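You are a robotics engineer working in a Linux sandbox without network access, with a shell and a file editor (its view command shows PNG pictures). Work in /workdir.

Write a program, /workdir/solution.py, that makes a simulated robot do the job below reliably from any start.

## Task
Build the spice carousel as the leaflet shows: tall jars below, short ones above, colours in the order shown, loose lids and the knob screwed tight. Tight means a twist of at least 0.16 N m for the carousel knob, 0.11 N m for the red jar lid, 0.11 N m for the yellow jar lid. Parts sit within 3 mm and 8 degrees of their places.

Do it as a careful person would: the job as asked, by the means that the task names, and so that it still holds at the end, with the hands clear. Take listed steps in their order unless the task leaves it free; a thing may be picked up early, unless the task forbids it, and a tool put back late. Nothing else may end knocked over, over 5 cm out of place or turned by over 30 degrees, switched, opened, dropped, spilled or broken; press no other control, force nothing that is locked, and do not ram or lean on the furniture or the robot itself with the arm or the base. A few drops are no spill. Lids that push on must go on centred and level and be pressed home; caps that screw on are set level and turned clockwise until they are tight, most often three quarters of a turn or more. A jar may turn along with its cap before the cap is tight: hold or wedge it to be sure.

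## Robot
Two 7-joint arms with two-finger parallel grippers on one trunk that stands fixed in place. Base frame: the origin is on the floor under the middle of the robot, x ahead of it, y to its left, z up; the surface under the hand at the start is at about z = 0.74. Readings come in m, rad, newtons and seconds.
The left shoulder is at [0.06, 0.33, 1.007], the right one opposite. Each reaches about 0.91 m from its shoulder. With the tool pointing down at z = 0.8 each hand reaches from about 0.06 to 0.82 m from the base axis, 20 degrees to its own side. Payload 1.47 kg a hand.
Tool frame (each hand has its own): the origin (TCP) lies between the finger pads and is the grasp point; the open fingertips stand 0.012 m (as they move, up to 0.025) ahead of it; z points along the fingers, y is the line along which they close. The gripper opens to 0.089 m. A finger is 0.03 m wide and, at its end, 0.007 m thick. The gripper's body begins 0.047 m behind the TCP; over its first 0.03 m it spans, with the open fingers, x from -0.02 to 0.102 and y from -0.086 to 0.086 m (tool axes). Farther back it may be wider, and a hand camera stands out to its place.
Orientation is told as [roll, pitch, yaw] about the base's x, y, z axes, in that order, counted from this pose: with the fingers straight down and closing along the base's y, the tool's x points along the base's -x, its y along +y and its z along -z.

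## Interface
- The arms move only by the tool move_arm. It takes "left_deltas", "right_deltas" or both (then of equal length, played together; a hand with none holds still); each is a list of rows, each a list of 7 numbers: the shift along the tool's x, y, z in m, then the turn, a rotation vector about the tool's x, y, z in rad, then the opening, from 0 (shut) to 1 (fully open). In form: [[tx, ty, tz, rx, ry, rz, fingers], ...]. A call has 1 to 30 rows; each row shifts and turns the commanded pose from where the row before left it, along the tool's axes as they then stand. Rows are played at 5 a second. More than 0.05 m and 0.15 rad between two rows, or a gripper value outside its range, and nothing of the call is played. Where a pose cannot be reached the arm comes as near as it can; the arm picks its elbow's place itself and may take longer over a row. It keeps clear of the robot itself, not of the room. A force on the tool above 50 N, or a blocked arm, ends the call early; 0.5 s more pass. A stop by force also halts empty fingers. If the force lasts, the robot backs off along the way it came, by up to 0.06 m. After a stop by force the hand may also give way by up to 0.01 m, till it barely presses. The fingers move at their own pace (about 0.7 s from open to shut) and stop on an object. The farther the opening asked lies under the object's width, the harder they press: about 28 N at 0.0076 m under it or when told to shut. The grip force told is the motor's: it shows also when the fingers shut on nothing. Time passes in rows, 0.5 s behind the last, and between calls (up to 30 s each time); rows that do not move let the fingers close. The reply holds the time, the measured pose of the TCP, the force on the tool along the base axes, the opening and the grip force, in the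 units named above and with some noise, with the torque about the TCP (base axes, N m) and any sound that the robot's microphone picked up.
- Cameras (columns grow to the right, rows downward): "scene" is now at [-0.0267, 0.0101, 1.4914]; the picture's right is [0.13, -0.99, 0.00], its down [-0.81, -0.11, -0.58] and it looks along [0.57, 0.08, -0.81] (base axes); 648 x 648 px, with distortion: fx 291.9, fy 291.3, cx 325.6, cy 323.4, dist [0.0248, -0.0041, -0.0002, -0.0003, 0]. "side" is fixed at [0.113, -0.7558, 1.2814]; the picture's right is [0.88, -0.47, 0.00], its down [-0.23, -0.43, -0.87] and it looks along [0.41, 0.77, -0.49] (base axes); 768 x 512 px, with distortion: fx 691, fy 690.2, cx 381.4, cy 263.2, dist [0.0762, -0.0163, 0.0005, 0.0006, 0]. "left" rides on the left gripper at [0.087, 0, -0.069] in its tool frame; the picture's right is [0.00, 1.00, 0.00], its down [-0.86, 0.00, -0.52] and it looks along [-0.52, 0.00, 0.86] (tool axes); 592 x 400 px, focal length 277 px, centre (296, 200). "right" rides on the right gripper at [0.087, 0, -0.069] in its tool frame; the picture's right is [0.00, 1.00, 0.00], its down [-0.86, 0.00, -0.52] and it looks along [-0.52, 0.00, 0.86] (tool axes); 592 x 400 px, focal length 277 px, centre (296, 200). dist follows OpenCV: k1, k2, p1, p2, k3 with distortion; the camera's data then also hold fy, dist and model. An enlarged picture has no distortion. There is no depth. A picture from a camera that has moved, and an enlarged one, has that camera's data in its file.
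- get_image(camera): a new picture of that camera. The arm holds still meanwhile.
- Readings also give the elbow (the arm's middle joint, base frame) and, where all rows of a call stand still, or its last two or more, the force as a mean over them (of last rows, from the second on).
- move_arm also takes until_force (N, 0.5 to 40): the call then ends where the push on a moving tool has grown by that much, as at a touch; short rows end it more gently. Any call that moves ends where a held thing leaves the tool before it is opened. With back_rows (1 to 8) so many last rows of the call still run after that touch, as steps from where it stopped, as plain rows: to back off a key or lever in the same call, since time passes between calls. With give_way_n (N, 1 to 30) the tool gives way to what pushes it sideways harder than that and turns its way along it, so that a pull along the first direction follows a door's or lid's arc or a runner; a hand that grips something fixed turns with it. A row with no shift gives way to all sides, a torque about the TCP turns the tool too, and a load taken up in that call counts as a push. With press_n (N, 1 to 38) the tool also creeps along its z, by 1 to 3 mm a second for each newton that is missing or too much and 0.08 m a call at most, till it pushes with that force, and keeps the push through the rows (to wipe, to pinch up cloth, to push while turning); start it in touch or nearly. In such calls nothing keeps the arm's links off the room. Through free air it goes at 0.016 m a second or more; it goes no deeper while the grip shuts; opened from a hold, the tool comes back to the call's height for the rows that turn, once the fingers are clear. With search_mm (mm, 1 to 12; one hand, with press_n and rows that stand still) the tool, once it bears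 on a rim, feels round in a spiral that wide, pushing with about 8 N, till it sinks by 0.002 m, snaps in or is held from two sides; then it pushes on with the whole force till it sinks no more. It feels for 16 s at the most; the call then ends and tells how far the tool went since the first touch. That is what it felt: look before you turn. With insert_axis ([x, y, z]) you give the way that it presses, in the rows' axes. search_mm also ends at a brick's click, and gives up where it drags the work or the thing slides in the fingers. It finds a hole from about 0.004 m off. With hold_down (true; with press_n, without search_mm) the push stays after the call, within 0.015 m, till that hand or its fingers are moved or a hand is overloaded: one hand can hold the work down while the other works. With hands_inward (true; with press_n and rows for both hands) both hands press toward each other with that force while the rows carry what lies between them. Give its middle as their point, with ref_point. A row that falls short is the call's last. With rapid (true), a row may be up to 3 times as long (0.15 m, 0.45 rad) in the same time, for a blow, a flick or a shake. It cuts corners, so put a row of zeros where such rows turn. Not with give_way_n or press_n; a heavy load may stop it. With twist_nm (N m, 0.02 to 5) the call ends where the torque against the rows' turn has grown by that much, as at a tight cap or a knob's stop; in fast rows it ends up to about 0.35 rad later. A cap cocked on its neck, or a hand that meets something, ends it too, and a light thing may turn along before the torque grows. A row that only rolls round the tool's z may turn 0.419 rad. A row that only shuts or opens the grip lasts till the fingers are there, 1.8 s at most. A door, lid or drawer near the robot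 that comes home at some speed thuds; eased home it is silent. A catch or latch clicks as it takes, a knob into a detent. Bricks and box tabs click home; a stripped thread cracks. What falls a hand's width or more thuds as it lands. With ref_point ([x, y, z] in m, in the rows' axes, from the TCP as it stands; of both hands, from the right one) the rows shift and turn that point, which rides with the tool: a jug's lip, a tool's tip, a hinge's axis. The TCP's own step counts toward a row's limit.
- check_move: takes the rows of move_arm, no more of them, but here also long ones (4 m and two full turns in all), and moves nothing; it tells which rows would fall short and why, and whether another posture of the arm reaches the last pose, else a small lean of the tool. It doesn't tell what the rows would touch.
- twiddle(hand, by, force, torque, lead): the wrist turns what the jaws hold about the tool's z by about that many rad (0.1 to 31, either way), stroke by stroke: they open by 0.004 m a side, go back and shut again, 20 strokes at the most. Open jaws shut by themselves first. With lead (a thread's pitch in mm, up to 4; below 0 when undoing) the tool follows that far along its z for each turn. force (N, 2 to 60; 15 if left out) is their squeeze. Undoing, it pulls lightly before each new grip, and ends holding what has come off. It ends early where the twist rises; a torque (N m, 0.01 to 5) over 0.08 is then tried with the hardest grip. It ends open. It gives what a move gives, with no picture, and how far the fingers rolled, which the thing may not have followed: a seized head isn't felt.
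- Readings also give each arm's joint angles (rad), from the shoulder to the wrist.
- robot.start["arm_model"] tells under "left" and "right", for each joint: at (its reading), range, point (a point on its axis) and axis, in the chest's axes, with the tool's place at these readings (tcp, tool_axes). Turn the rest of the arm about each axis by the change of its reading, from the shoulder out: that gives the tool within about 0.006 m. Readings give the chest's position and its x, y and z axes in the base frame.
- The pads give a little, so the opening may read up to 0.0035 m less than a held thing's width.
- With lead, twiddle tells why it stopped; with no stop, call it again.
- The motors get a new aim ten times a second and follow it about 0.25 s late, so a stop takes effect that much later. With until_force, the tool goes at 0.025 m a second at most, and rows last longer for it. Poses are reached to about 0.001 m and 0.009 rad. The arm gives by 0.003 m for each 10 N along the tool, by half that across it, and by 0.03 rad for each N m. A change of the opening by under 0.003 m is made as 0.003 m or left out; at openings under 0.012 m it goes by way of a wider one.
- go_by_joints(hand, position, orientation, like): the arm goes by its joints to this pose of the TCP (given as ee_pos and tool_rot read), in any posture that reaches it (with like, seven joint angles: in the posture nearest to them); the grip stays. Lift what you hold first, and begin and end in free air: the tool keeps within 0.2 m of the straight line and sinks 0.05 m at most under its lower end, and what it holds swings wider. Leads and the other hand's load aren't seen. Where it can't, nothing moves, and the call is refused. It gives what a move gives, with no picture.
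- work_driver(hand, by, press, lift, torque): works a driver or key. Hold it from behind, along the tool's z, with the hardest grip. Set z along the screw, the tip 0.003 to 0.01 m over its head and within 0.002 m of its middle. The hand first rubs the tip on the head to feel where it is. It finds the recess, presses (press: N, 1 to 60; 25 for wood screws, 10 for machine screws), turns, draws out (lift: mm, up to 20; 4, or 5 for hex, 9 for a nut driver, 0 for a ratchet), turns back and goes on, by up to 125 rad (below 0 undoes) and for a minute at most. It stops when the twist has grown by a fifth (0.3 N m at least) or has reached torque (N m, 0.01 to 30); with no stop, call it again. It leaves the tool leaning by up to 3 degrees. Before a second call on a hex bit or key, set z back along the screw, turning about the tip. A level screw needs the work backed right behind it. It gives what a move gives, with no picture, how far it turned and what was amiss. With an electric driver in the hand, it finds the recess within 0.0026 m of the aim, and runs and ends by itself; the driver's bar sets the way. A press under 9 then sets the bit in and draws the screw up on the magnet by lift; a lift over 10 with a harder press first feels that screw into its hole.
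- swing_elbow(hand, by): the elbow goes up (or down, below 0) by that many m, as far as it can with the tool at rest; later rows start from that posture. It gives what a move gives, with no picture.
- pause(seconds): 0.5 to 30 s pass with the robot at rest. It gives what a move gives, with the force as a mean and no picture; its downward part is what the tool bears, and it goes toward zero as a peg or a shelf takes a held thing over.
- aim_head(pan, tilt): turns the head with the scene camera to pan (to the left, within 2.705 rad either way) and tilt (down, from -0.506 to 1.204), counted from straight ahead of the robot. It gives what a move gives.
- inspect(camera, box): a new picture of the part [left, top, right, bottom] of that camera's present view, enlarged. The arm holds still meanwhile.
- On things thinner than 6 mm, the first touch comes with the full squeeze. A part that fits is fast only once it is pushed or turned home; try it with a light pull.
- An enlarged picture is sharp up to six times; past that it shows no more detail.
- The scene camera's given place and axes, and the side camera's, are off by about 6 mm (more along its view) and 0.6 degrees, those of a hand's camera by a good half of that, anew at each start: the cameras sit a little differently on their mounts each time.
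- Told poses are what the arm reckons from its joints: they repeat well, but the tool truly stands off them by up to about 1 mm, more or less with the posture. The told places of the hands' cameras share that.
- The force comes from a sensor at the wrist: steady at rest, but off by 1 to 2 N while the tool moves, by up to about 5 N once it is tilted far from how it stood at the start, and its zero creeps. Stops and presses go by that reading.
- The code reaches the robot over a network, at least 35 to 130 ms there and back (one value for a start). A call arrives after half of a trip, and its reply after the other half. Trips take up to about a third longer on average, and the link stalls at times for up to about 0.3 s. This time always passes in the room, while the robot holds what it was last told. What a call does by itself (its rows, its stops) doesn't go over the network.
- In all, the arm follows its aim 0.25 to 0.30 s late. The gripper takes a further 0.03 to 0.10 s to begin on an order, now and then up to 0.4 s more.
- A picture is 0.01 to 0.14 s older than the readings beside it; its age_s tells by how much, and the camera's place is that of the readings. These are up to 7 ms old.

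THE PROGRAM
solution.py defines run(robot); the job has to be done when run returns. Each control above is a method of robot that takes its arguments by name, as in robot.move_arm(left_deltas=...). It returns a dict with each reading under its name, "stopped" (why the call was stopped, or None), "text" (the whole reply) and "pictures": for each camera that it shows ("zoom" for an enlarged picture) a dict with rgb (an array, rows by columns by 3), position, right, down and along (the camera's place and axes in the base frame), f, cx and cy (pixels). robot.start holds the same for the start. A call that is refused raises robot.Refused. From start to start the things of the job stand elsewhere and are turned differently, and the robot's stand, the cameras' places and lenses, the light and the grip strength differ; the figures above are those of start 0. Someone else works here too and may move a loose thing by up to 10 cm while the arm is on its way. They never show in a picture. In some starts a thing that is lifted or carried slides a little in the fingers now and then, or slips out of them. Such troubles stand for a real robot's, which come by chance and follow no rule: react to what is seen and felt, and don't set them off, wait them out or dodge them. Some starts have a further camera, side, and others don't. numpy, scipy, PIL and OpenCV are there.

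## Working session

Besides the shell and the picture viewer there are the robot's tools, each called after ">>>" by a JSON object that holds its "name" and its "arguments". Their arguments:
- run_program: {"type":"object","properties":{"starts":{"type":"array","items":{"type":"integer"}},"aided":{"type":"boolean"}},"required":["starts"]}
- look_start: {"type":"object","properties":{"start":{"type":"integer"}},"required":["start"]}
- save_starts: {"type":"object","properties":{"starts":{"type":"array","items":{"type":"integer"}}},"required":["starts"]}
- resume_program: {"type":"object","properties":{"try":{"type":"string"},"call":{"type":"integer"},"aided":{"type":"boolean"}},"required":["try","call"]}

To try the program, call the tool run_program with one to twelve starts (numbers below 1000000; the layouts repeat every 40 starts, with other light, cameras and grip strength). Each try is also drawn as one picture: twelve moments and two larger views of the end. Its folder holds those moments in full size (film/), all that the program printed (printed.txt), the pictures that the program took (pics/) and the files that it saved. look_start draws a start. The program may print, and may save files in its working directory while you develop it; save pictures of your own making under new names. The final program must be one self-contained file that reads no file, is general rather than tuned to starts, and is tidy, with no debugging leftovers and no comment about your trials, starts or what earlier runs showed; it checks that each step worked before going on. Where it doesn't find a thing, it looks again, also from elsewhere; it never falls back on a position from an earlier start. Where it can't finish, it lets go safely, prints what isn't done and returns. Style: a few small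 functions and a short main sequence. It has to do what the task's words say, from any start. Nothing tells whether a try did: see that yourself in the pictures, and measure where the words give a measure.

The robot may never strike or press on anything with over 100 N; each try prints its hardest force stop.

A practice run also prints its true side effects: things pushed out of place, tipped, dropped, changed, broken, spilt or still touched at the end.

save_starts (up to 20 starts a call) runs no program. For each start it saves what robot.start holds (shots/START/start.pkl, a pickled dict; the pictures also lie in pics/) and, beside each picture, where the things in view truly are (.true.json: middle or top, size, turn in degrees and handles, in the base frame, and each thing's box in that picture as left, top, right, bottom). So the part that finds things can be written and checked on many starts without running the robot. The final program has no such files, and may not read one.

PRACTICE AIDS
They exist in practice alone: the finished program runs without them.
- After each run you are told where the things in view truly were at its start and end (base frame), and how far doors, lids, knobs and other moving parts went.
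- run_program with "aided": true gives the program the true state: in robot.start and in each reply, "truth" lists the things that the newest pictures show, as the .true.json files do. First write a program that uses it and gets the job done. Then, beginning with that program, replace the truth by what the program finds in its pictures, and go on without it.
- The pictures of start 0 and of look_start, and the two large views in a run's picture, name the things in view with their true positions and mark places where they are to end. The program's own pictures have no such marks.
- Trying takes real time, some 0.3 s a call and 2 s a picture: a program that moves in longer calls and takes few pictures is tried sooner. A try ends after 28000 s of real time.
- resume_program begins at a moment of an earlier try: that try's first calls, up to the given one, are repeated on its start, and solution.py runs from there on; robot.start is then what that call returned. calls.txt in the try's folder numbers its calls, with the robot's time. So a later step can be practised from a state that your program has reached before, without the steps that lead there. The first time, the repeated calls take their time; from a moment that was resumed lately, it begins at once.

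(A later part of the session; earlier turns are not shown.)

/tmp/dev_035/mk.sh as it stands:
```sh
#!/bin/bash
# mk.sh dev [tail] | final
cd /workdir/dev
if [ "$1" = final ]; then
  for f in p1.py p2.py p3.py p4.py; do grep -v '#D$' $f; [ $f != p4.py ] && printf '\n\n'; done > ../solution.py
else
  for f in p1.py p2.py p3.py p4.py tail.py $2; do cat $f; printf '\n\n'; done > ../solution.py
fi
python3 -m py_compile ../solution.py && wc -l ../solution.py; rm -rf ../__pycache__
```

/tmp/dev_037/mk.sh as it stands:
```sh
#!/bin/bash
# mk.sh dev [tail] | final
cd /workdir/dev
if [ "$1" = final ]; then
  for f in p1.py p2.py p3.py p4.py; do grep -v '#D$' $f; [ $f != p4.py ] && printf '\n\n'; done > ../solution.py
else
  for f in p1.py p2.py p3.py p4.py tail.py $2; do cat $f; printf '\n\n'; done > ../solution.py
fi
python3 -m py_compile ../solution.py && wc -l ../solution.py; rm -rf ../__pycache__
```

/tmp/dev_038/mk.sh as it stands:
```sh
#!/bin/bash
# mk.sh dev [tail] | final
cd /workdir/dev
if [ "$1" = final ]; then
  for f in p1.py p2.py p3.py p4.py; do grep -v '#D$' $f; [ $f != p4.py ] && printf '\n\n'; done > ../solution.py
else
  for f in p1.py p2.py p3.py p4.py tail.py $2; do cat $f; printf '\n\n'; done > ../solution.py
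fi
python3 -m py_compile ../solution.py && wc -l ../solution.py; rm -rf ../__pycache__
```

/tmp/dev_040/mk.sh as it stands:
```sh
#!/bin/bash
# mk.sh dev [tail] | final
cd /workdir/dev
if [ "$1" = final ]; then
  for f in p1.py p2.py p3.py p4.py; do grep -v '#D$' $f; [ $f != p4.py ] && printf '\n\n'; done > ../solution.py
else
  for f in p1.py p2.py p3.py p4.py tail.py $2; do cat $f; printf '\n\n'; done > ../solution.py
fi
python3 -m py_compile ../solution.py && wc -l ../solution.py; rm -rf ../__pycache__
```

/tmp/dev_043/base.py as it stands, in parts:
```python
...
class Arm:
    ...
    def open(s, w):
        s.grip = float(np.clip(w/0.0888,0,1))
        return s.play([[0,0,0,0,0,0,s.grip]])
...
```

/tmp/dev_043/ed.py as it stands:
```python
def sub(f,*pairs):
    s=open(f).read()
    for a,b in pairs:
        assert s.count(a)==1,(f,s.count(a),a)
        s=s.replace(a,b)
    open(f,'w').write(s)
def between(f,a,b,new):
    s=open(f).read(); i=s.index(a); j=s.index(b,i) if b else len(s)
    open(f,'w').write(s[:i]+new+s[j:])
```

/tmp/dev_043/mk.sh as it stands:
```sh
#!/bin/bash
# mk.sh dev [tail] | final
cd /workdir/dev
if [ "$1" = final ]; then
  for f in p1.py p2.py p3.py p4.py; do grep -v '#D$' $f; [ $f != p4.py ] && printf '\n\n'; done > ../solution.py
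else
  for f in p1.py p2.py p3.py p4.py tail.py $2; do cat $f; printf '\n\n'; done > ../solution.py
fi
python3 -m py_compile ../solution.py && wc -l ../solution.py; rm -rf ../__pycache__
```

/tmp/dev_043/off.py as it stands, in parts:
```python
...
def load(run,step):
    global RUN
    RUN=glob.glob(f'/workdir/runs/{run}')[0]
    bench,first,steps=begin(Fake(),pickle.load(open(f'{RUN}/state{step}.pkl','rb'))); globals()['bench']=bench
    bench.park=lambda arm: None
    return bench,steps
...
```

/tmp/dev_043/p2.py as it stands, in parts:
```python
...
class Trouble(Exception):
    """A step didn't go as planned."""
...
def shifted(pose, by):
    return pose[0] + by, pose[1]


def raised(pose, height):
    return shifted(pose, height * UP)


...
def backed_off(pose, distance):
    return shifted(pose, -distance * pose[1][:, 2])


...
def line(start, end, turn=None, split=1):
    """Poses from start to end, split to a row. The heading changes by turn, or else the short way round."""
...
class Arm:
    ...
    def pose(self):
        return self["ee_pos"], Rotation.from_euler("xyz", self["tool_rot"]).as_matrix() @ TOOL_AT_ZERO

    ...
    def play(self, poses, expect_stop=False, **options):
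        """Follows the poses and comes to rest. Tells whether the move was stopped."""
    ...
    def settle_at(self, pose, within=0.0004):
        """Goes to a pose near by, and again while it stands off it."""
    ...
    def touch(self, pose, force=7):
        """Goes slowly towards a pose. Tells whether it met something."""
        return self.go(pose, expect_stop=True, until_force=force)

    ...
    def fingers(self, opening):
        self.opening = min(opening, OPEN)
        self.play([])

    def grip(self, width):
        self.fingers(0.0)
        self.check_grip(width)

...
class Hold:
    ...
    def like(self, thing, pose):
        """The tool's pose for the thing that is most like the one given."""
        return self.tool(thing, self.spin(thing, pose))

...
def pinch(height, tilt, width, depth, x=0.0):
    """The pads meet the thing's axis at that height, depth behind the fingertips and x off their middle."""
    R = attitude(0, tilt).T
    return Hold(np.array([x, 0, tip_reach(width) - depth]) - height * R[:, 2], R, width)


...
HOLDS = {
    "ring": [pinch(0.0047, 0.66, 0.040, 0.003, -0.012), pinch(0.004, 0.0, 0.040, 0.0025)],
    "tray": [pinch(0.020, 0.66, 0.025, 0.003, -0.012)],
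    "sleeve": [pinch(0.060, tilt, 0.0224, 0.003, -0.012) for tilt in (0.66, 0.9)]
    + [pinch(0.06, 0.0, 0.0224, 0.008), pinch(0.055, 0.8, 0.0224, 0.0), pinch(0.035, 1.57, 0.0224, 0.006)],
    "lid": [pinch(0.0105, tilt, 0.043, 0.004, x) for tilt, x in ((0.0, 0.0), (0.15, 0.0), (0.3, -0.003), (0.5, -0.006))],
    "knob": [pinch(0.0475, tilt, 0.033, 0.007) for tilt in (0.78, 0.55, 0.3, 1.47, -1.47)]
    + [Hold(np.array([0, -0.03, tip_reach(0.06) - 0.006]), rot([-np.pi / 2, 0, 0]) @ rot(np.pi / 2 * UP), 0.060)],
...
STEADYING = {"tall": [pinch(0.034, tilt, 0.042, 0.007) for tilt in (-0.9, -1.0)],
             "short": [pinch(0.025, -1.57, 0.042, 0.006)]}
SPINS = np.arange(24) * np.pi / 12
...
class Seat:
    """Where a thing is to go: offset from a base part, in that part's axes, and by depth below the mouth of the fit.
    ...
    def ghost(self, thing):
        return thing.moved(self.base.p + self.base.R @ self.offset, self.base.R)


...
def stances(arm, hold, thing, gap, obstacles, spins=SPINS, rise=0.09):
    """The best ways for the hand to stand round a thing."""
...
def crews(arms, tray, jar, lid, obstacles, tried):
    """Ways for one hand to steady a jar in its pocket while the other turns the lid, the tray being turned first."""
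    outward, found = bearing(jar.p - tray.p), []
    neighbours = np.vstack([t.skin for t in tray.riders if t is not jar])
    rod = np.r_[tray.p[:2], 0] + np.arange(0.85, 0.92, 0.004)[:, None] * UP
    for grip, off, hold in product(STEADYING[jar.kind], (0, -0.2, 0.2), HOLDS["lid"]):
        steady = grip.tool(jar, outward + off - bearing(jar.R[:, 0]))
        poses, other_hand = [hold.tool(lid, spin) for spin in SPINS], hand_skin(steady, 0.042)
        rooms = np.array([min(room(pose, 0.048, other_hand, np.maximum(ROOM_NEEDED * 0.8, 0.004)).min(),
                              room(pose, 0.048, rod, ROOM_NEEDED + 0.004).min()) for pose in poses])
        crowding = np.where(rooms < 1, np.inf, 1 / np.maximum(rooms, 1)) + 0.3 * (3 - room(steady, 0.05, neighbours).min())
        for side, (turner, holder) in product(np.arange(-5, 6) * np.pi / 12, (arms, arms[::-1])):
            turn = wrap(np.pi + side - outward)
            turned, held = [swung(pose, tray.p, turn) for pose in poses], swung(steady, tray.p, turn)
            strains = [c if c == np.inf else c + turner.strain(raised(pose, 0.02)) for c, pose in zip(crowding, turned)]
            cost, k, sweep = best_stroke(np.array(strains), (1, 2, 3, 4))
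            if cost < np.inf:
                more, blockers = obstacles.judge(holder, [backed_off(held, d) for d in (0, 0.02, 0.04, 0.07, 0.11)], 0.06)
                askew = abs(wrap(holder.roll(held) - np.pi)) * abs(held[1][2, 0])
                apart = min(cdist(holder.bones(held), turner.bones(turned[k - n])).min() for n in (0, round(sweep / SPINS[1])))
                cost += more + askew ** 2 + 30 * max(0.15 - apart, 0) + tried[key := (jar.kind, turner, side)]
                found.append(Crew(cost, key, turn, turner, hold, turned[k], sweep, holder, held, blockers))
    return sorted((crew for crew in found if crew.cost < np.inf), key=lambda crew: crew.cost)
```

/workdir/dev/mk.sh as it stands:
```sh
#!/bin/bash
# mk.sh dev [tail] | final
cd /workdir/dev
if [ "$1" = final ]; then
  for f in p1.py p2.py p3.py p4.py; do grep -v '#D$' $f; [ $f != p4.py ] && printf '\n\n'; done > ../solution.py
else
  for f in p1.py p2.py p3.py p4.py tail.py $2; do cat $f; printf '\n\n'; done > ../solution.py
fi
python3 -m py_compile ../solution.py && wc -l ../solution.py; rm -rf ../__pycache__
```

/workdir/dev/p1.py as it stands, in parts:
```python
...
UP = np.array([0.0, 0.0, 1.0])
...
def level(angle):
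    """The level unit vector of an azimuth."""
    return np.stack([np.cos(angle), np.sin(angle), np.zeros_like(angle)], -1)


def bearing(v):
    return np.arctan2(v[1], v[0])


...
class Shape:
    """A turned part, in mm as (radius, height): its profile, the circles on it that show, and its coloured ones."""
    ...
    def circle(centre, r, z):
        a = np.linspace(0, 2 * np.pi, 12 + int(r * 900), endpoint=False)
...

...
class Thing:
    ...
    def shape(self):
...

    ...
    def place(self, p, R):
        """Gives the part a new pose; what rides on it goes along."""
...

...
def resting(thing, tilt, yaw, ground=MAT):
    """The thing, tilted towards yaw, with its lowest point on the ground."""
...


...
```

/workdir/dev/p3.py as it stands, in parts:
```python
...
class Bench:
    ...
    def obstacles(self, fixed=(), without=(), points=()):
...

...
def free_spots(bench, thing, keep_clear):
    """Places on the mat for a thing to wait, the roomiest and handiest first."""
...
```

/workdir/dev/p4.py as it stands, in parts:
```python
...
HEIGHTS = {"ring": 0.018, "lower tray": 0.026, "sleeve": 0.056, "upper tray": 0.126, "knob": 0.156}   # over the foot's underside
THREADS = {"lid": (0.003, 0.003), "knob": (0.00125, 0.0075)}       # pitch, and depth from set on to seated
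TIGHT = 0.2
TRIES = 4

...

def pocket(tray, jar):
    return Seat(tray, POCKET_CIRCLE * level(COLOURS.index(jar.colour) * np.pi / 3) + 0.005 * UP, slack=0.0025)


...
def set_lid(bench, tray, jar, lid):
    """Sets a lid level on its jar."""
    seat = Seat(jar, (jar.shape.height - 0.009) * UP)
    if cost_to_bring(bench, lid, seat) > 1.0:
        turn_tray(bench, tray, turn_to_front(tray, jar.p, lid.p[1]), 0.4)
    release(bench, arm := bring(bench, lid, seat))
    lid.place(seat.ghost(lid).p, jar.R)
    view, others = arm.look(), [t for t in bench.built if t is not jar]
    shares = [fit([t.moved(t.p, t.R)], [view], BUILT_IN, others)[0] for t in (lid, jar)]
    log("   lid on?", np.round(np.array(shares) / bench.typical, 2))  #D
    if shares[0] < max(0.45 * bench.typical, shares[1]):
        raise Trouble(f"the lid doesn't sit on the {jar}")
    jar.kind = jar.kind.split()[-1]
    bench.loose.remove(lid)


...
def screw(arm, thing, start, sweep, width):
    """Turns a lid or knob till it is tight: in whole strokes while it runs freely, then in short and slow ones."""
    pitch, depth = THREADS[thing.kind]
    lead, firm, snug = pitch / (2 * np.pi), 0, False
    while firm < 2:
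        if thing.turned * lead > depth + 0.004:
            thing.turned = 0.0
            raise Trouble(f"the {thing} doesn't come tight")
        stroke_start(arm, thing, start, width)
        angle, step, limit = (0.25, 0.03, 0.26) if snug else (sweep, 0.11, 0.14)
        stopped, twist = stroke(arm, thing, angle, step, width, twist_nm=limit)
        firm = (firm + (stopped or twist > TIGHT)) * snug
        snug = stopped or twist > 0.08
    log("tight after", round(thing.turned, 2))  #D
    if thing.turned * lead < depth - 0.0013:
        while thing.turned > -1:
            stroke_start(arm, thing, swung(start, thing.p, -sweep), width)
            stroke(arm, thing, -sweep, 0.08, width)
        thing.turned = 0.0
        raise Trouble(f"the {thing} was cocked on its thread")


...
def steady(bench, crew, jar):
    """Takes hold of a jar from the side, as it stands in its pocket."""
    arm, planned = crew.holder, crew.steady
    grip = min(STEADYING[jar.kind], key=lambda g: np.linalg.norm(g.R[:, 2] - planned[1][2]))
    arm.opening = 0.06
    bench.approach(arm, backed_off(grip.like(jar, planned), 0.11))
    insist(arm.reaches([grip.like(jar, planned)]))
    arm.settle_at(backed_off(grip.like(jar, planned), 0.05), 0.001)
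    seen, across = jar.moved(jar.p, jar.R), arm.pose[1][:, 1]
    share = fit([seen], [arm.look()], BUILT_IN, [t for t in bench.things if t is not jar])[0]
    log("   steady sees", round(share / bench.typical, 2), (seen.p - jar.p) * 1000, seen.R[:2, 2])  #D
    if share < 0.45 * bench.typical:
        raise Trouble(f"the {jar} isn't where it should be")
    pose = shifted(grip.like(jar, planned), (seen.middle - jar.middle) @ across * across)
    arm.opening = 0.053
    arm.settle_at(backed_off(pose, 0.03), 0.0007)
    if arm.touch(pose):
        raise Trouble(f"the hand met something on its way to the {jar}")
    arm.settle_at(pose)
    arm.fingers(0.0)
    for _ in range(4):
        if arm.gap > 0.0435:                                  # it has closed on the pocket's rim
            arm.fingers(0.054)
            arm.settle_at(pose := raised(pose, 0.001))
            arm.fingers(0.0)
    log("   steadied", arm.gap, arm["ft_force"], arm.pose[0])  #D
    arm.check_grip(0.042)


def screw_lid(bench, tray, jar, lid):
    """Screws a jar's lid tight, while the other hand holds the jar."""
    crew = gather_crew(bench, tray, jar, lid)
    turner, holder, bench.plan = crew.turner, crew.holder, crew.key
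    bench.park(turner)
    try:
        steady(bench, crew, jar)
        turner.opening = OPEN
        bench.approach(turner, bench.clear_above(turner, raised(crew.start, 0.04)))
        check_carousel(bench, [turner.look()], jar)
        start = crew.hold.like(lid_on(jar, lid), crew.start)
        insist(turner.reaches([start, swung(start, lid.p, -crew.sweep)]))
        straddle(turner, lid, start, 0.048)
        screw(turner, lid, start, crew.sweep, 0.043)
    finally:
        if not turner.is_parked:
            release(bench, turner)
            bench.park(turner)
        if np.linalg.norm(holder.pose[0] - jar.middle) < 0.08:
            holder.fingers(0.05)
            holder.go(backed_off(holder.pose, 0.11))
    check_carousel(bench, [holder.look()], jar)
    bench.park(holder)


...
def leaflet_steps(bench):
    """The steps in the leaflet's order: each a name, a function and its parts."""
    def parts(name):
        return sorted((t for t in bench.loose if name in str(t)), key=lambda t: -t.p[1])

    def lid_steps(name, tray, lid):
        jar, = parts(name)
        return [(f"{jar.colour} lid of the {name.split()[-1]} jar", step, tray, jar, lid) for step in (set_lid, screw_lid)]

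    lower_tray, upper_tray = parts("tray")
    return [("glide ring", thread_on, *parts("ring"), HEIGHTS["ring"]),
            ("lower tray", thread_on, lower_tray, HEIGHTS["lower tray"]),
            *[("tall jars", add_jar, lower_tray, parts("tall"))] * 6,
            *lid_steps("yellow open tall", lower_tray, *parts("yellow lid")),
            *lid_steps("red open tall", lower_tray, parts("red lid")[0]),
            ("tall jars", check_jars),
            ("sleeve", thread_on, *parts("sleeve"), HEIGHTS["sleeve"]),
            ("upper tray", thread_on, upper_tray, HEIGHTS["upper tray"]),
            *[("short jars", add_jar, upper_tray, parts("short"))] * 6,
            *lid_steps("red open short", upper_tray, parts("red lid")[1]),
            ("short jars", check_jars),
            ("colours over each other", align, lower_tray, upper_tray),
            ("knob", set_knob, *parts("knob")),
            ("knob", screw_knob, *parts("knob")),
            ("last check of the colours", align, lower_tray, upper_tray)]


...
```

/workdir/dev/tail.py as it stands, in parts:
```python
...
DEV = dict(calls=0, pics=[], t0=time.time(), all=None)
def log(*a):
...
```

```bash
cd /workdir/dev; cat res.sh; cat > e23.py <<'EOF'
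from ed import *
between('p4.py', '    pose = shifted(grip.like(jar, planned), (seen.middle', 'def screw_lid(', '''    pose = shifted(grip.like(jar, planned), (seen.middle - jar.middle) @ across * across)
    arm.opening = 0.053
    arm.settle_at(backed_off(pose, 0.03), 0.0007)
    if arm.touch(pose):
        raise Trouble(f"the hand met something on its way to the {jar}")
    arm.settle_at(pose)
    if jar.kind == "short":                                   # the fingers only just fit between the pocket's rim and the lid
        arm.fingers(0.046)
        stopped = arm.play(line(pose, raised(pose, -0.006), split=15), expect_stop=True, until_force=3)
        log("   rim", stopped, round((arm.pose[0][2] - pose[0][2]) * 1000, 1), arm["ft_force"], arm.gap)  #D
    arm.grip(0.042)
    log("   steadied", arm.gap, arm["ft_force"], arm.pose[0])  #D


''')
sub('p2.py', ('"short": [pinch(0.025, -1.57, 0.042, 0.006)]', '"short": [pinch(0.028, -1.57, 0.042, 0.006)]'))
EOF
cp p4.py /tmp/p4_044.py; cp p2.py /tmp/p2_044.py; python3 e23.py
cat > exp.py <<'EOF'
_screw = screw
def screw(arm, thing, start, sweep, width):
    def probe(tag):
        holder = DEV['holder']; pose = holder.pose; out = []
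        for dz in (0.5, 1, 1.5, 2, 3, 4):
            holder.fingers(0.046); holder.settle_at(raised(pose, dz / 1000), 0.0002); holder.fingers(0.0)
            out.append((round((holder.pose[0][2] - pose[0][2]) * 1000, 1), holder.gap))
        holder.fingers(0.046); holder.settle_at(pose, 0.0002); holder.fingers(0.0)
        log('probe', tag, out, holder.gap)
    if PROBE_BEFORE: probe('before')
    _screw(arm, thing, start, sweep, width)
    probe('after')
_steady = steady
def steady(bench, crew, jar):
    DEV['holder'] = crew.holder
    _steady(bench, crew, jar)
PROBE_BEFORE = False
EOF
```

```text
#!/bin/bash
# res.sh RUNFOLDER STEP [STOP] : build a solution that resumes at this step
cd /workdir/dev
python3 - $1 $2 ${3:-99} <<'P' > resume_tail.py
import sys,pickle,base64,zlib,glob
f=glob.glob(f'/workdir/runs/{sys.argv[1]}/state{sys.argv[2]}.pkl')[0]; S=pickle.load(open(f,'rb'))
print(f"RESUME = pickle.loads(zlib.decompress(base64.b64decode({base64.b64encode(zlib.compress(pickle.dumps(S)))!r})))\nSTOP_AT = {sys.argv[3]}")
print(f, 'call',S['calls'],file=sys.stderr)
P
./mk.sh dev resume_tail.py
```

```bash
cd /workdir/dev; ./res.sh 044_start101 22 23; cat exp.py >> ../solution.py
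```

```text
1821 ../solution.py/workdir/runs/044_start101/state22.pkl call 795
```

>>> {"name": "resume_program", "arguments": {"try": "044_start101", "call": 795}}

```text
start 101: the program ran to its end; ended at 1373 s after 126 calls; force stops 0; side effects: none; picture: runs/045_start101/film.png
truly, at the start (base frame, m): carousel foot middle [0.64, 0.007, 0.831], turned -92.0 degrees; glide ring middle [0.578, 0.349, 0.75], turned 104.0 degrees; spacer sleeve middle [0.408, 0.032, 0.781], turned -6.0 degrees; carousel tray middle [0.657, 0.222, 0.761], turned -92.0 degrees; paprika jar middle [0.515, 0.167, 0.787], turned -117.0 degrees; cumin jar middle [0.488, 0.411, 0.787], turned 172.0 degrees; oregano jar middle [0.643, 0.356, 0.788], turned -110.0 degrees; salt jar middle [0.428, 0.399, 0.788], turned 88.0 degrees; pepper jar middle [0.411, 0.173, 0.788], turned -48.0 degrees; garlic jar middle [0.393, 0.29, 0.788], turned 121.0 degrees; carousel tray middle [0.643, -0.208, 0.761], turned -92.0 degrees; chili jar middle [0.504, -0.189, 0.772], turned 93.0 degrees; turmeric jar middle [0.56, -0.395, 0.773], turned 163.0 degrees; coriander jar middle [0.402, -0.173, 0.773], turned 42.0 degrees; thyme jar middle [0.464, -0.411, 0.773], turned -15.0 degrees; cloves jar middle [0.378, -0.264, 0.773], turned 128.0 degrees
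truly, at the end (base frame, m): carousel foot middle [0.64, 0.007, 0.831], turned -92.0 degrees; glide ring middle [0.64, 0.007, 0.768], turned 123.0 degrees; spacer sleeve middle [0.64, 0.007, 0.837], turned -19.0 degrees; carousel tray middle [0.64, 0.007, 0.787], turned 180.0 degrees; paprika jar middle [0.589, -0.021, 0.818], turned -138.0 degrees; cumin jar middle [0.64, -0.05, 0.818], turned -108.0 degrees; oregano jar middle [0.689, -0.022, 0.819], turned 61.0 degrees; salt jar middle [0.69, 0.036, 0.819], turned -27.0 degrees; pepper jar middle [0.64, 0.065, 0.819], turned -115.0 degrees; garlic jar middle [0.589, 0.036, 0.819], turned 26.0 degrees; carousel tray middle [0.641, 0.007, 0.887], turned -59.0 degrees; chili jar middle [0.592, -0.022, 0.903], turned 120.0 degrees; turmeric jar middle [0.641, -0.052, 0.904], turned -112.0 degrees; coriander jar middle [0.691, -0.022, 0.904], turned 33.0 degrees; thyme jar middle [0.691, 0.036, 0.904], turned 83.0 degrees; cloves jar middle [0.64, 0.065, 0.904], turned 154.0 degrees
DONE troubles 0 resurveys 0
```

```bash
cd /workdir; cut -c1-200 runs/045_start101/log.txt | grep -v refit
```

```text
== 22 red lid of the short jar call 795 clock 1182.5 real 524
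[795/-1] crew 1.07 left turn 0.38 hold 0 sweep 1.05
[795/-1] turn 0.379 by red short jar right 2
[814/1]    swung right [ 2.  -1.4 -1.2  2.8  0.4 -1.   1.6] [ 0.3 -0.1  0.   2.8  0.  -1.1  2.9] [ 0. -0. -1.]
[821/2]    steady sees 1.11 [-1.0673  0.9923  0.0571] [-0.0167 -0.0111]
[828/2]    rim False -5.9 [1.3 0.1 0.1] 0.0464
[829/2]    steadied 0.0416 [0.5 0.  0.4] [ 0.5758 -0.0307  0.8987]
[867/3]    stroke 6.89 1.05 True -0.151 [ 0.4  0.3 -0.7] 0.9474
[872/3]    stroke 7.13 0.25 True 0.031 [ 0.5 -0.1 -0.9] 0.9484
[876/3]    stroke 7.15 0.25 True -0.069 [ 0.3 -0.2 -0.5] 0.9481
[876/3] tight after 7.15
[911/3] probe after [(np.float64(0.9), 0.0413), (np.float64(1.2), 0.0413), (np.float64(1.3), 0.0413), (np.float64(2.2), 0.0423), (np.float64(3.0), 0.0423), (np.float64(3.1), 0.0423)] 0.0413
DONE troubles 0 resurveys 0
```

```bash
cd /workdir/dev; cat > e24.py <<'EOF'
from ed import *
between('p4.py', '    pose = shifted(grip.like(jar, planned), (seen.middle', 'def screw_lid(', '''    off = seen.middle - jar.middle
    pose = shifted(grip.like(jar, planned), off @ across * across + off * UP)
    arm.opening = 0.053
    arm.settle_at(backed_off(pose, 0.03), 0.0007)
    if arm.touch(pose):
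        raise Trouble(f"the hand met something on its way to the {jar}")
    arm.settle_at(pose)
    if jar.kind == "short":                                   # the fingers only clear the lid if they lie on the pocket's rim
        arm.fingers(0.046)
        arm.play(line(pose, raised(pose, -0.004), split=8), expect_stop=True, until_force=4)
        log("   rim", bool(arm.readings["stopped"]), round((arm.pose[0][2] - pose[0][2]) * 1000, 1), arm["ft_force"], arm.gap)  #D
    arm.grip(0.042)
    log("   steadied", arm.gap, arm["ft_force"], arm.pose[0])  #D


''')
sub('p2.py', ('"short": [pinch(0.028, -1.57, 0.042, 0.006)]', '"short": [pinch(0.027, -1.57, 0.042, 0.006)]'))
sub('p4.py',
 ('''THREADS = {"lid": (0.003, 0.003), "knob": (0.00125, 0.0075)}       # pitch, and depth from set on to seated
''', '''THREADS = {"lid": (0.003, 0.003), "knob": (0.00125, 0.0075)}       # pitch, and depth from set on to seated
LEAST_TURN = {"lid": 6.15, "knob": 33.0}                           # what comes tight sooner isn't seated
'''),
 ("    if thing.turned * lead < depth - 0.0013:\n", "    if thing.turned < LEAST_TURN[thing.kind]:\n"),
 ('f"the {thing} was cocked on its thread"', 'f"the {thing} stuck before it was seated"'))
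EOF
python3 e24.py; cat off.py | head -30; grep -n "red lid\|set aside" ../runs/044_start103/log.txt | head
```

```text
import sys,glob,pickle,os
src=''.join(open('/workdir/dev/'+f).read()+'\n\n' for f in ('p1.py','p2.py','p3.py','p4.py','tail.py'))
exec(compile(src,'sol','exec'))
class Fake:
    start={}
    class Refused(Exception): pass
    def check_move(self,**k): return {'text':'every row is in reach'}
def load(run,step):
    global RUN
    RUN=glob.glob(f'/workdir/runs/{run}')[0]
    bench,first,steps=begin(Fake(),pickle.load(open(f'{RUN}/state{step}.pkl','rb'))); globals()['bench']=bench
    bench.park=lambda arm: None
    return bench,steps
def find(name): return [t for t in bench.things if name in str(t)]
def why(arm,pose,gap,without=()):
    q=[(str(t),round(float(room(pose,gap,t.skin).min()),2)) for t in bench.things if t not in without]+[('leaf',room(pose,gap,bench.leaflet).min()),('clutter',room(pose,gap,bench.clutter).min())]
    h=(pose[0][2]+box_corners(hand_boxes(gap))@pose[1][2]).min(1).reshape(2,-1).min(0)-MAT
    print(arm.name,'head',round(heading_of(pose[1]),2),'slack',round(arm.slack(pose),3),'roll',round(arm.roll(pose),2),'low',round(h[:2].min()*1000,1),round(h[2:].min()*1000,1),[x for x in q if x[1]<2])
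def view_of(i):
    call,name,p,R,gap,pic,mount,mat=pickle.load(open(RUN+'/pics.pkl','rb'))[i]
    fs=[f for f in sorted(glob.glob(RUN+'/pics/*.png'),key=lambda f:int(os.path.basename(f).split('_')[0])) if not os.path.basename(f).startswith('000')]
    fs=fs[-len(pickle.load(open(RUN+'/pics.pkl','rb'))):]
    pic=dict(pic,rgb=cv2.imread(fs[i])[...,::-1].copy()); c=Camera(); c.mount,c.mat=mount,mat
    v=View(pic,c,p,R,gap); v.rgb=pic['rgb']; v.file=fs[i]; return v
def draw(v,things,sc=2,mask=True):
    im=v.rgb[...,::-1].copy()
    if mask: im[cv2.morphologyEx(v.clear,cv2.MORPH_GRADIENT,np.ones((2,2)))>0]=(255,0,255)
    im=cv2.resize(im,None,fx=sc,fy=sc,interpolation=cv2.INTER_CUBIC)
    for t in things:
        P,_=t.outline(v.p,things); P=P[v.shows(P)]
104:== 10 red lid of the tall jar call 427 clock 639.0 real 496
109:Trouble: no way to move the red lid
113:Trouble: no way to move the red lid
117:Trouble: no way to move the red lid
121:Trouble: no way to move the red lid
122:FAILED 10 red lid of the tall jar troubles 5 resurveys 4
```

```bash
cd /workdir/dev; cat > q.py <<'EOF'
exec(open('off.py').read())
bench,steps=load('044_start103',99)
for t in bench.things: print(t, t.p.round(3), round(t.tilt,2))
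_,_,tray,jar,lid=steps[10]
print(lid.p, bench.leaflet[0], bench.leaflet[:,1].min(), bench.leaflet[:,1].max())
seat=Seat(jar,(jar.shape.height-0.009)*UP)
here,there=bench.obstacles(fixed=[lid]),bench.obstacles(without=[lid])
for hold in HOLDS['lid']:
    for arm in bench.arms:
        print(arm.name,[ (round(s.cost,2),[str(b) for b in s.blockers]) for s in stances(arm,hold,lid,hold.width+.013,here)], [round(s.cost,2) for s in stances(arm,hold,seat.ghost(lid),hold.width+.006,there,rise=.026)])
print(free_spots(bench,lid,()))
EOF
python3 q.py
```

```text
wood foot [0.721 0.005 0.746] 0.0
white ring [0.721 0.005 0.764] 0.0
wood tray [0.721 0.005 0.772] 0.01
black tall jar [0.736 0.062 0.777] 0.01
blue tall jar [0.777 0.021 0.777] 0.02
yellow tall jar [ 0.706 -0.053  0.777] 0.02
green tall jar [ 0.762 -0.036  0.777] 0.01
white tall jar [0.68  0.046 0.777] 0.01
red open tall jar [ 0.666 -0.009  0.777] 0.01
wood knob [0.657 0.147 0.758] 1.44
wood tray [ 0.779 -0.264  0.746] 0.0
white sleeve [ 0.641 -0.24   0.746] 0.0
red lid [ 0.62  -0.358  0.746] 0.0
red lid [ 0.78  -0.094  0.746] 0.0
red open short jar [ 0.647 -0.134  0.746] 0.0
yellow short jar [ 0.56  -0.104  0.746] 0.0
green short jar [ 0.553 -0.216  0.746] 0.0
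blue short jar [ 0.639 -0.293  0.746] 0.0
black short jar [0.601 0.089 0.746] 0.0
white short jar [ 0.545 -0.355  0.746] 0.0
[ 0.7799 -0.0935  0.746 ] [ 0.9049 -0.4234  0.746 ] -0.42344142196096146 0.08655857803903855
left [] [np.float64(0.5), np.float64(0.61), np.float64(0.63)]
right [] [np.float64(0.27), np.float64(0.32), np.float64(0.32)]
left [] [np.float64(0.02), np.float64(0.11), np.float64(0.2)]
right [] [np.float64(0.02), np.float64(0.04), np.float64(0.05)]
left [] [np.float64(0.02), np.float64(0.07), np.float64(0.27)]
right [] [np.float64(0.03), np.float64(0.04), np.float64(0.05)]
left [] [np.float64(0.02), np.float64(0.02), np.float64(0.06)]
right [] [np.float64(0.02), np.float64(0.04), np.float64(0.05)]
[array([0.6 , 0.26]), array([0.74, 0.16]), array([0.66, 0.28]), array([0.76, 0.22]), array([0.6 , 0.32]), array([0.72, 0.26]), array([0.66, 0.34]), array([ 0.58, -0.04]), array([0.72, 0.32]), array([0.78, 0.28]), array([0.6 , 0.38]), array([0.58, 0.16])]
```

```bash
cd /workdir/dev; cat > q.py <<'EOF'
exec(open('off.py').read())
import sys
if len(sys.argv)>1:
    HOLDS['lid']+= [pinch(0.0105, t, 0.043, 0.004, x) for t,x in ((-0.25,0.003),(-0.45,0.006),(0.8,-0.009))]
def table(run,step,name,tilt=0):
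    bench,steps=load(run,step)
    thing=[t for t in bench.loose if name in str(t)][0]
    bench.loose=[thing]; row=[]
    for az in range(0,360,30):
        best=None
        for d in np.arange(0.075+thing.shape.r.max()+0.005,0.2,0.01):
            worst=True
            for yaw in ((0,1,2,3,4,5) if tilt else (0,)):
                g=resting(thing,tilt,yaw); thing.place(g.p+(bench.foot.p+(d+0.012*bool(tilt))*level(np.radians(az))-g.middle)*[1,1,0],g.R)
                here=bench.obstacles(fixed=[thing])
                worst&=any(stances(a,h,thing,h.width+.013,here) for h in HOLDS[thing.kind] for a in bench.arms)
                if not worst: break
            if worst: best=d; break
        row.append('--' if best is None else f'{(best-.075-thing.shape.r.max())*1000:2.0f}')
    print(run,step,f'{name:8}',bench.foot.p[:2].round(2),*row)
for run in ('044_start108','044_start101'):
    table(run,10,'lid'); table(run,21,'lid')
    if len(sys.argv)==1: table(run,13,'sleeve'); table(run,19,'short'); table(run,6,'tall'); table(run,25,'knob',1.47)
EOF
python3 q.py; echo; python3 q.py x
```

```text
044_start108 10 lid      [ 0.77 -0.01] -- -- 45 15  5  5  5  5  5 15 45 --
044_start108 21 lid      [ 0.77 -0.01] -- -- 65 35 35 35 35 35 35 35 55 --
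044_start108 13 sleeve   [ 0.77 -0.01] -- -- 25  5  5  5  5  5  5  5 15 --
044_start108 19 short    [ 0.77 -0.01] -- -- 25  5  5  5  5  5  5  5 25 --
044_start108 6 tall     [ 0.77 -0.01] -- 45  5  5  5  5  5  5  5  5 15 --
044_start108 25 knob     [ 0.77 -0.01] -- -- -- 65 45 35 65 35 65 65 -- --
044_start101 10 lid      [0.64 0.01] -- 35  5  5  5  5  5  5  5  5 25 --
044_start101 21 lid      [0.64 0.01] -- 35 35 35 35 35 35 35 35 35 35 --
044_start101 13 sleeve   [0.64 0.01] -- 25  5  5  5  5  5  5  5  5  5 --
044_start101 19 short    [0.64 0.01] -- 25  5  5  5  5  5  5  5  5 15 --
044_start101 6 tall     [0.64 0.01] 55  5  5  5  5  5  5  5  5  5  5  5
044_start101 25 knob     [0.64 0.01] -- -- 55 55 45 35 65 35 65 35 -- --

044_start108 10 lid      [ 0.77 -0.01] -- -- 35  5  5  5  5  5  5  5 35 --
044_start108 21 lid      [ 0.77 -0.01] -- -- 35 15 15 15 15 15 15 15 35 --
044_start101 10 lid      [0.64 0.01] -- 35  5  5  5  5  5  5  5  5 15 --
044_start101 21 lid      [0.64 0.01] -- 35 15 15 15  5 15  5 15  5 25 --
```

```bash
cd /workdir/dev; cat > e25.py <<'EOF'
from ed import *
sub('p2.py',
 ('''    "lid": [pinch(0.0105, tilt, 0.043, 0.004, x) for tilt, x in ((0.0, 0.0), (0.15, 0.0), (0.3, -0.003), (0.5, -0.006))],
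''', '''    "lid": [pinch(0.0105, tilt, 0.043, 0.004, x / 1000)
            for tilt, x in ((0.0, 0), (0.15, 0), (0.3, -3), (0.5, -6), (-0.25, 3), (-0.45, 6))],
'''),
 ('HOLDS["lid"]):\n        steady', 'HOLDS["lid"][:4]):\n        steady'))
sub('p4.py',
 ('''    seat = Seat(jar, (jar.shape.height - 0.009) * UP)
''', '''    seat = Seat(jar, (jar.shape.height - 0.009) * UP, holds=4)
'''),
 ('''def pocket(tray, jar):''', '''def make_room(bench):
    """Moves away the low parts that the carousel would hem in as it grows."""
    bulk = np.vstack([Shape.circle(bench.foot.p, 0.082, z)[0][::2] for z in np.arange(0.03, 0.19, 0.012)])
    for thing in [t for t in bench.loose if not t.kind.endswith(("tray", "tall")) and bench.tried[t] < 2]:
        near = bench.obstacles(fixed=[thing], points=[bulk])
        if not any(stances(arm, hold, thing, hold.width + 0.016, near) for hold in HOLDS[thing.kind] for arm in bench.arms):
            bench.tried[thing] += 1
            set_aside(bench, thing)


def pocket(tray, jar):'''),
 ('''            ("lower tray", thread_on''', '''            ("lower tray", make_room),
            ("lower tray", thread_on'''))
EOF
cp p2.py /tmp/p2_e24.py; cp p4.py /tmp/p4_e24.py; python3 e25.py
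cat > q.py <<'EOF'
exec(open('off.py').read())
seen={}
for r in sorted(glob.glob('/workdir/runs/0[34]*_start*/state1.pkl')):
    n=int(r.split('start')[-1].split('/')[0]); seen[n%40 if n not in(103,107) else n]=r.split('/')[-2]
def set_aside(bench,thing): print('   aside',thing,thing.p.round(2),round(thing.tilt,1), 'd',round(np.linalg.norm((thing.middle-bench.foot.p)[:2]),3),'az',round(np.degrees(bearing(thing.middle-bench.foot.p))))
import time
for k,run in sorted(seen.items()):
    bench,steps=load(run,1); t0=time.time(); print(run,end=' '); make_room(bench); 
    if time.time()-t0>3: print(round(time.time()-t0,1))
EOF
python3 q.py
```

```text
040_start40 039_start1 039_start2 040_start43 039_start4 040_start45 040_start46 040_start47 040_start48 043_start49 040_start50 043_start91 040_start52 039_start13 039_start14 043_start95 040_start56 043_start57 043_start58 044_start59 044_start100 044_start101 044_start102 043_start63 044_start104 044_start105 044_start106 039_start27 044_start108 044_start109 044_start110 039_start31 038_start32 039_start33 043_start74 038_start35 043_start76 038_start37 038_start38 040_start39 044_start103    aside red lid [ 0.78 -0.09  0.75] 0.0 d 0.115 az -59
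044_start107 
```

```bash
cd /workdir/dev; cat > q.py <<'EOF'
exec(open('off.py').read())
import sys
def table(run,step,name,tilt=0):
    bench,steps=load(run,step)
    thing=[t for t in bench.loose if name in str(t)][0]
    bench.loose=[thing]
    for az in (90,135,180,225,270):
        row=[]
        for yaw in np.arange(8)*np.pi/4:
            best=None
            for d in np.arange(0.11,0.2,0.01):
                g=resting(thing,tilt,yaw+np.radians(az)); thing.place(g.p+(bench.foot.p+d*level(np.radians(az))-g.middle)*[1,1,0],g.R)
                here=bench.obstacles(fixed=[thing])
                if any(stances(a,h,thing,h.width+.013,here) for h in HOLDS[thing.kind] for a in bench.arms): best=d; break
            row.append('---' if best is None else f'{best*1000:3.0f}')
        print(az,*row)
table('044_start108',25,'knob',1.47); print()
HOLDS['knob']+=[pinch(0.0475, tilt, 0.033, 0.007) for tilt in (-1.1,-1.85,1.9)]
table('044_start108',25,'knob',1.47)
EOF
python3 q.py; grep -h "confirm\|^Trouble" ../runs/04[034]_*/log.txt | grep "confirm" | awk '$0 ~ / 0\.[0-4][0-9]? \[/' | awk '{print $3,$4,$5}' | sed 's/ 0\..*//' | sort | uniq -c | sort -rn | head -20
```

```text
90 110 110 140 130 160 170 110 120
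135 110 110 140 120 160 130 110 110
180 110 110 150 130 170 130 110 110
225 110 110 150 130 170 130 110 110
270 110 130 150 150 170 130 150 110

90 110 110 140 130 160 140 110 120
135 110 110 140 120 130 130 110 110
180 110 110 150 130 130 130 110 110
225 110 110 150 130 130 130 110 110
270 110 130 150 140 170 130 150 110
     12 red open tall
      5 black short jar
      4 wood tray
      4 green tall jar
      3 wood knob
      3 white tall jar
      3 red open short
      2 yellow short jar
      2 yellow open tall
      2 yellow lid
      2 white ring
      2 blue tall jar
```

```bash
cd /workdir/dev; ./mk.sh dev
```

```text
1831 ../solution.py
```

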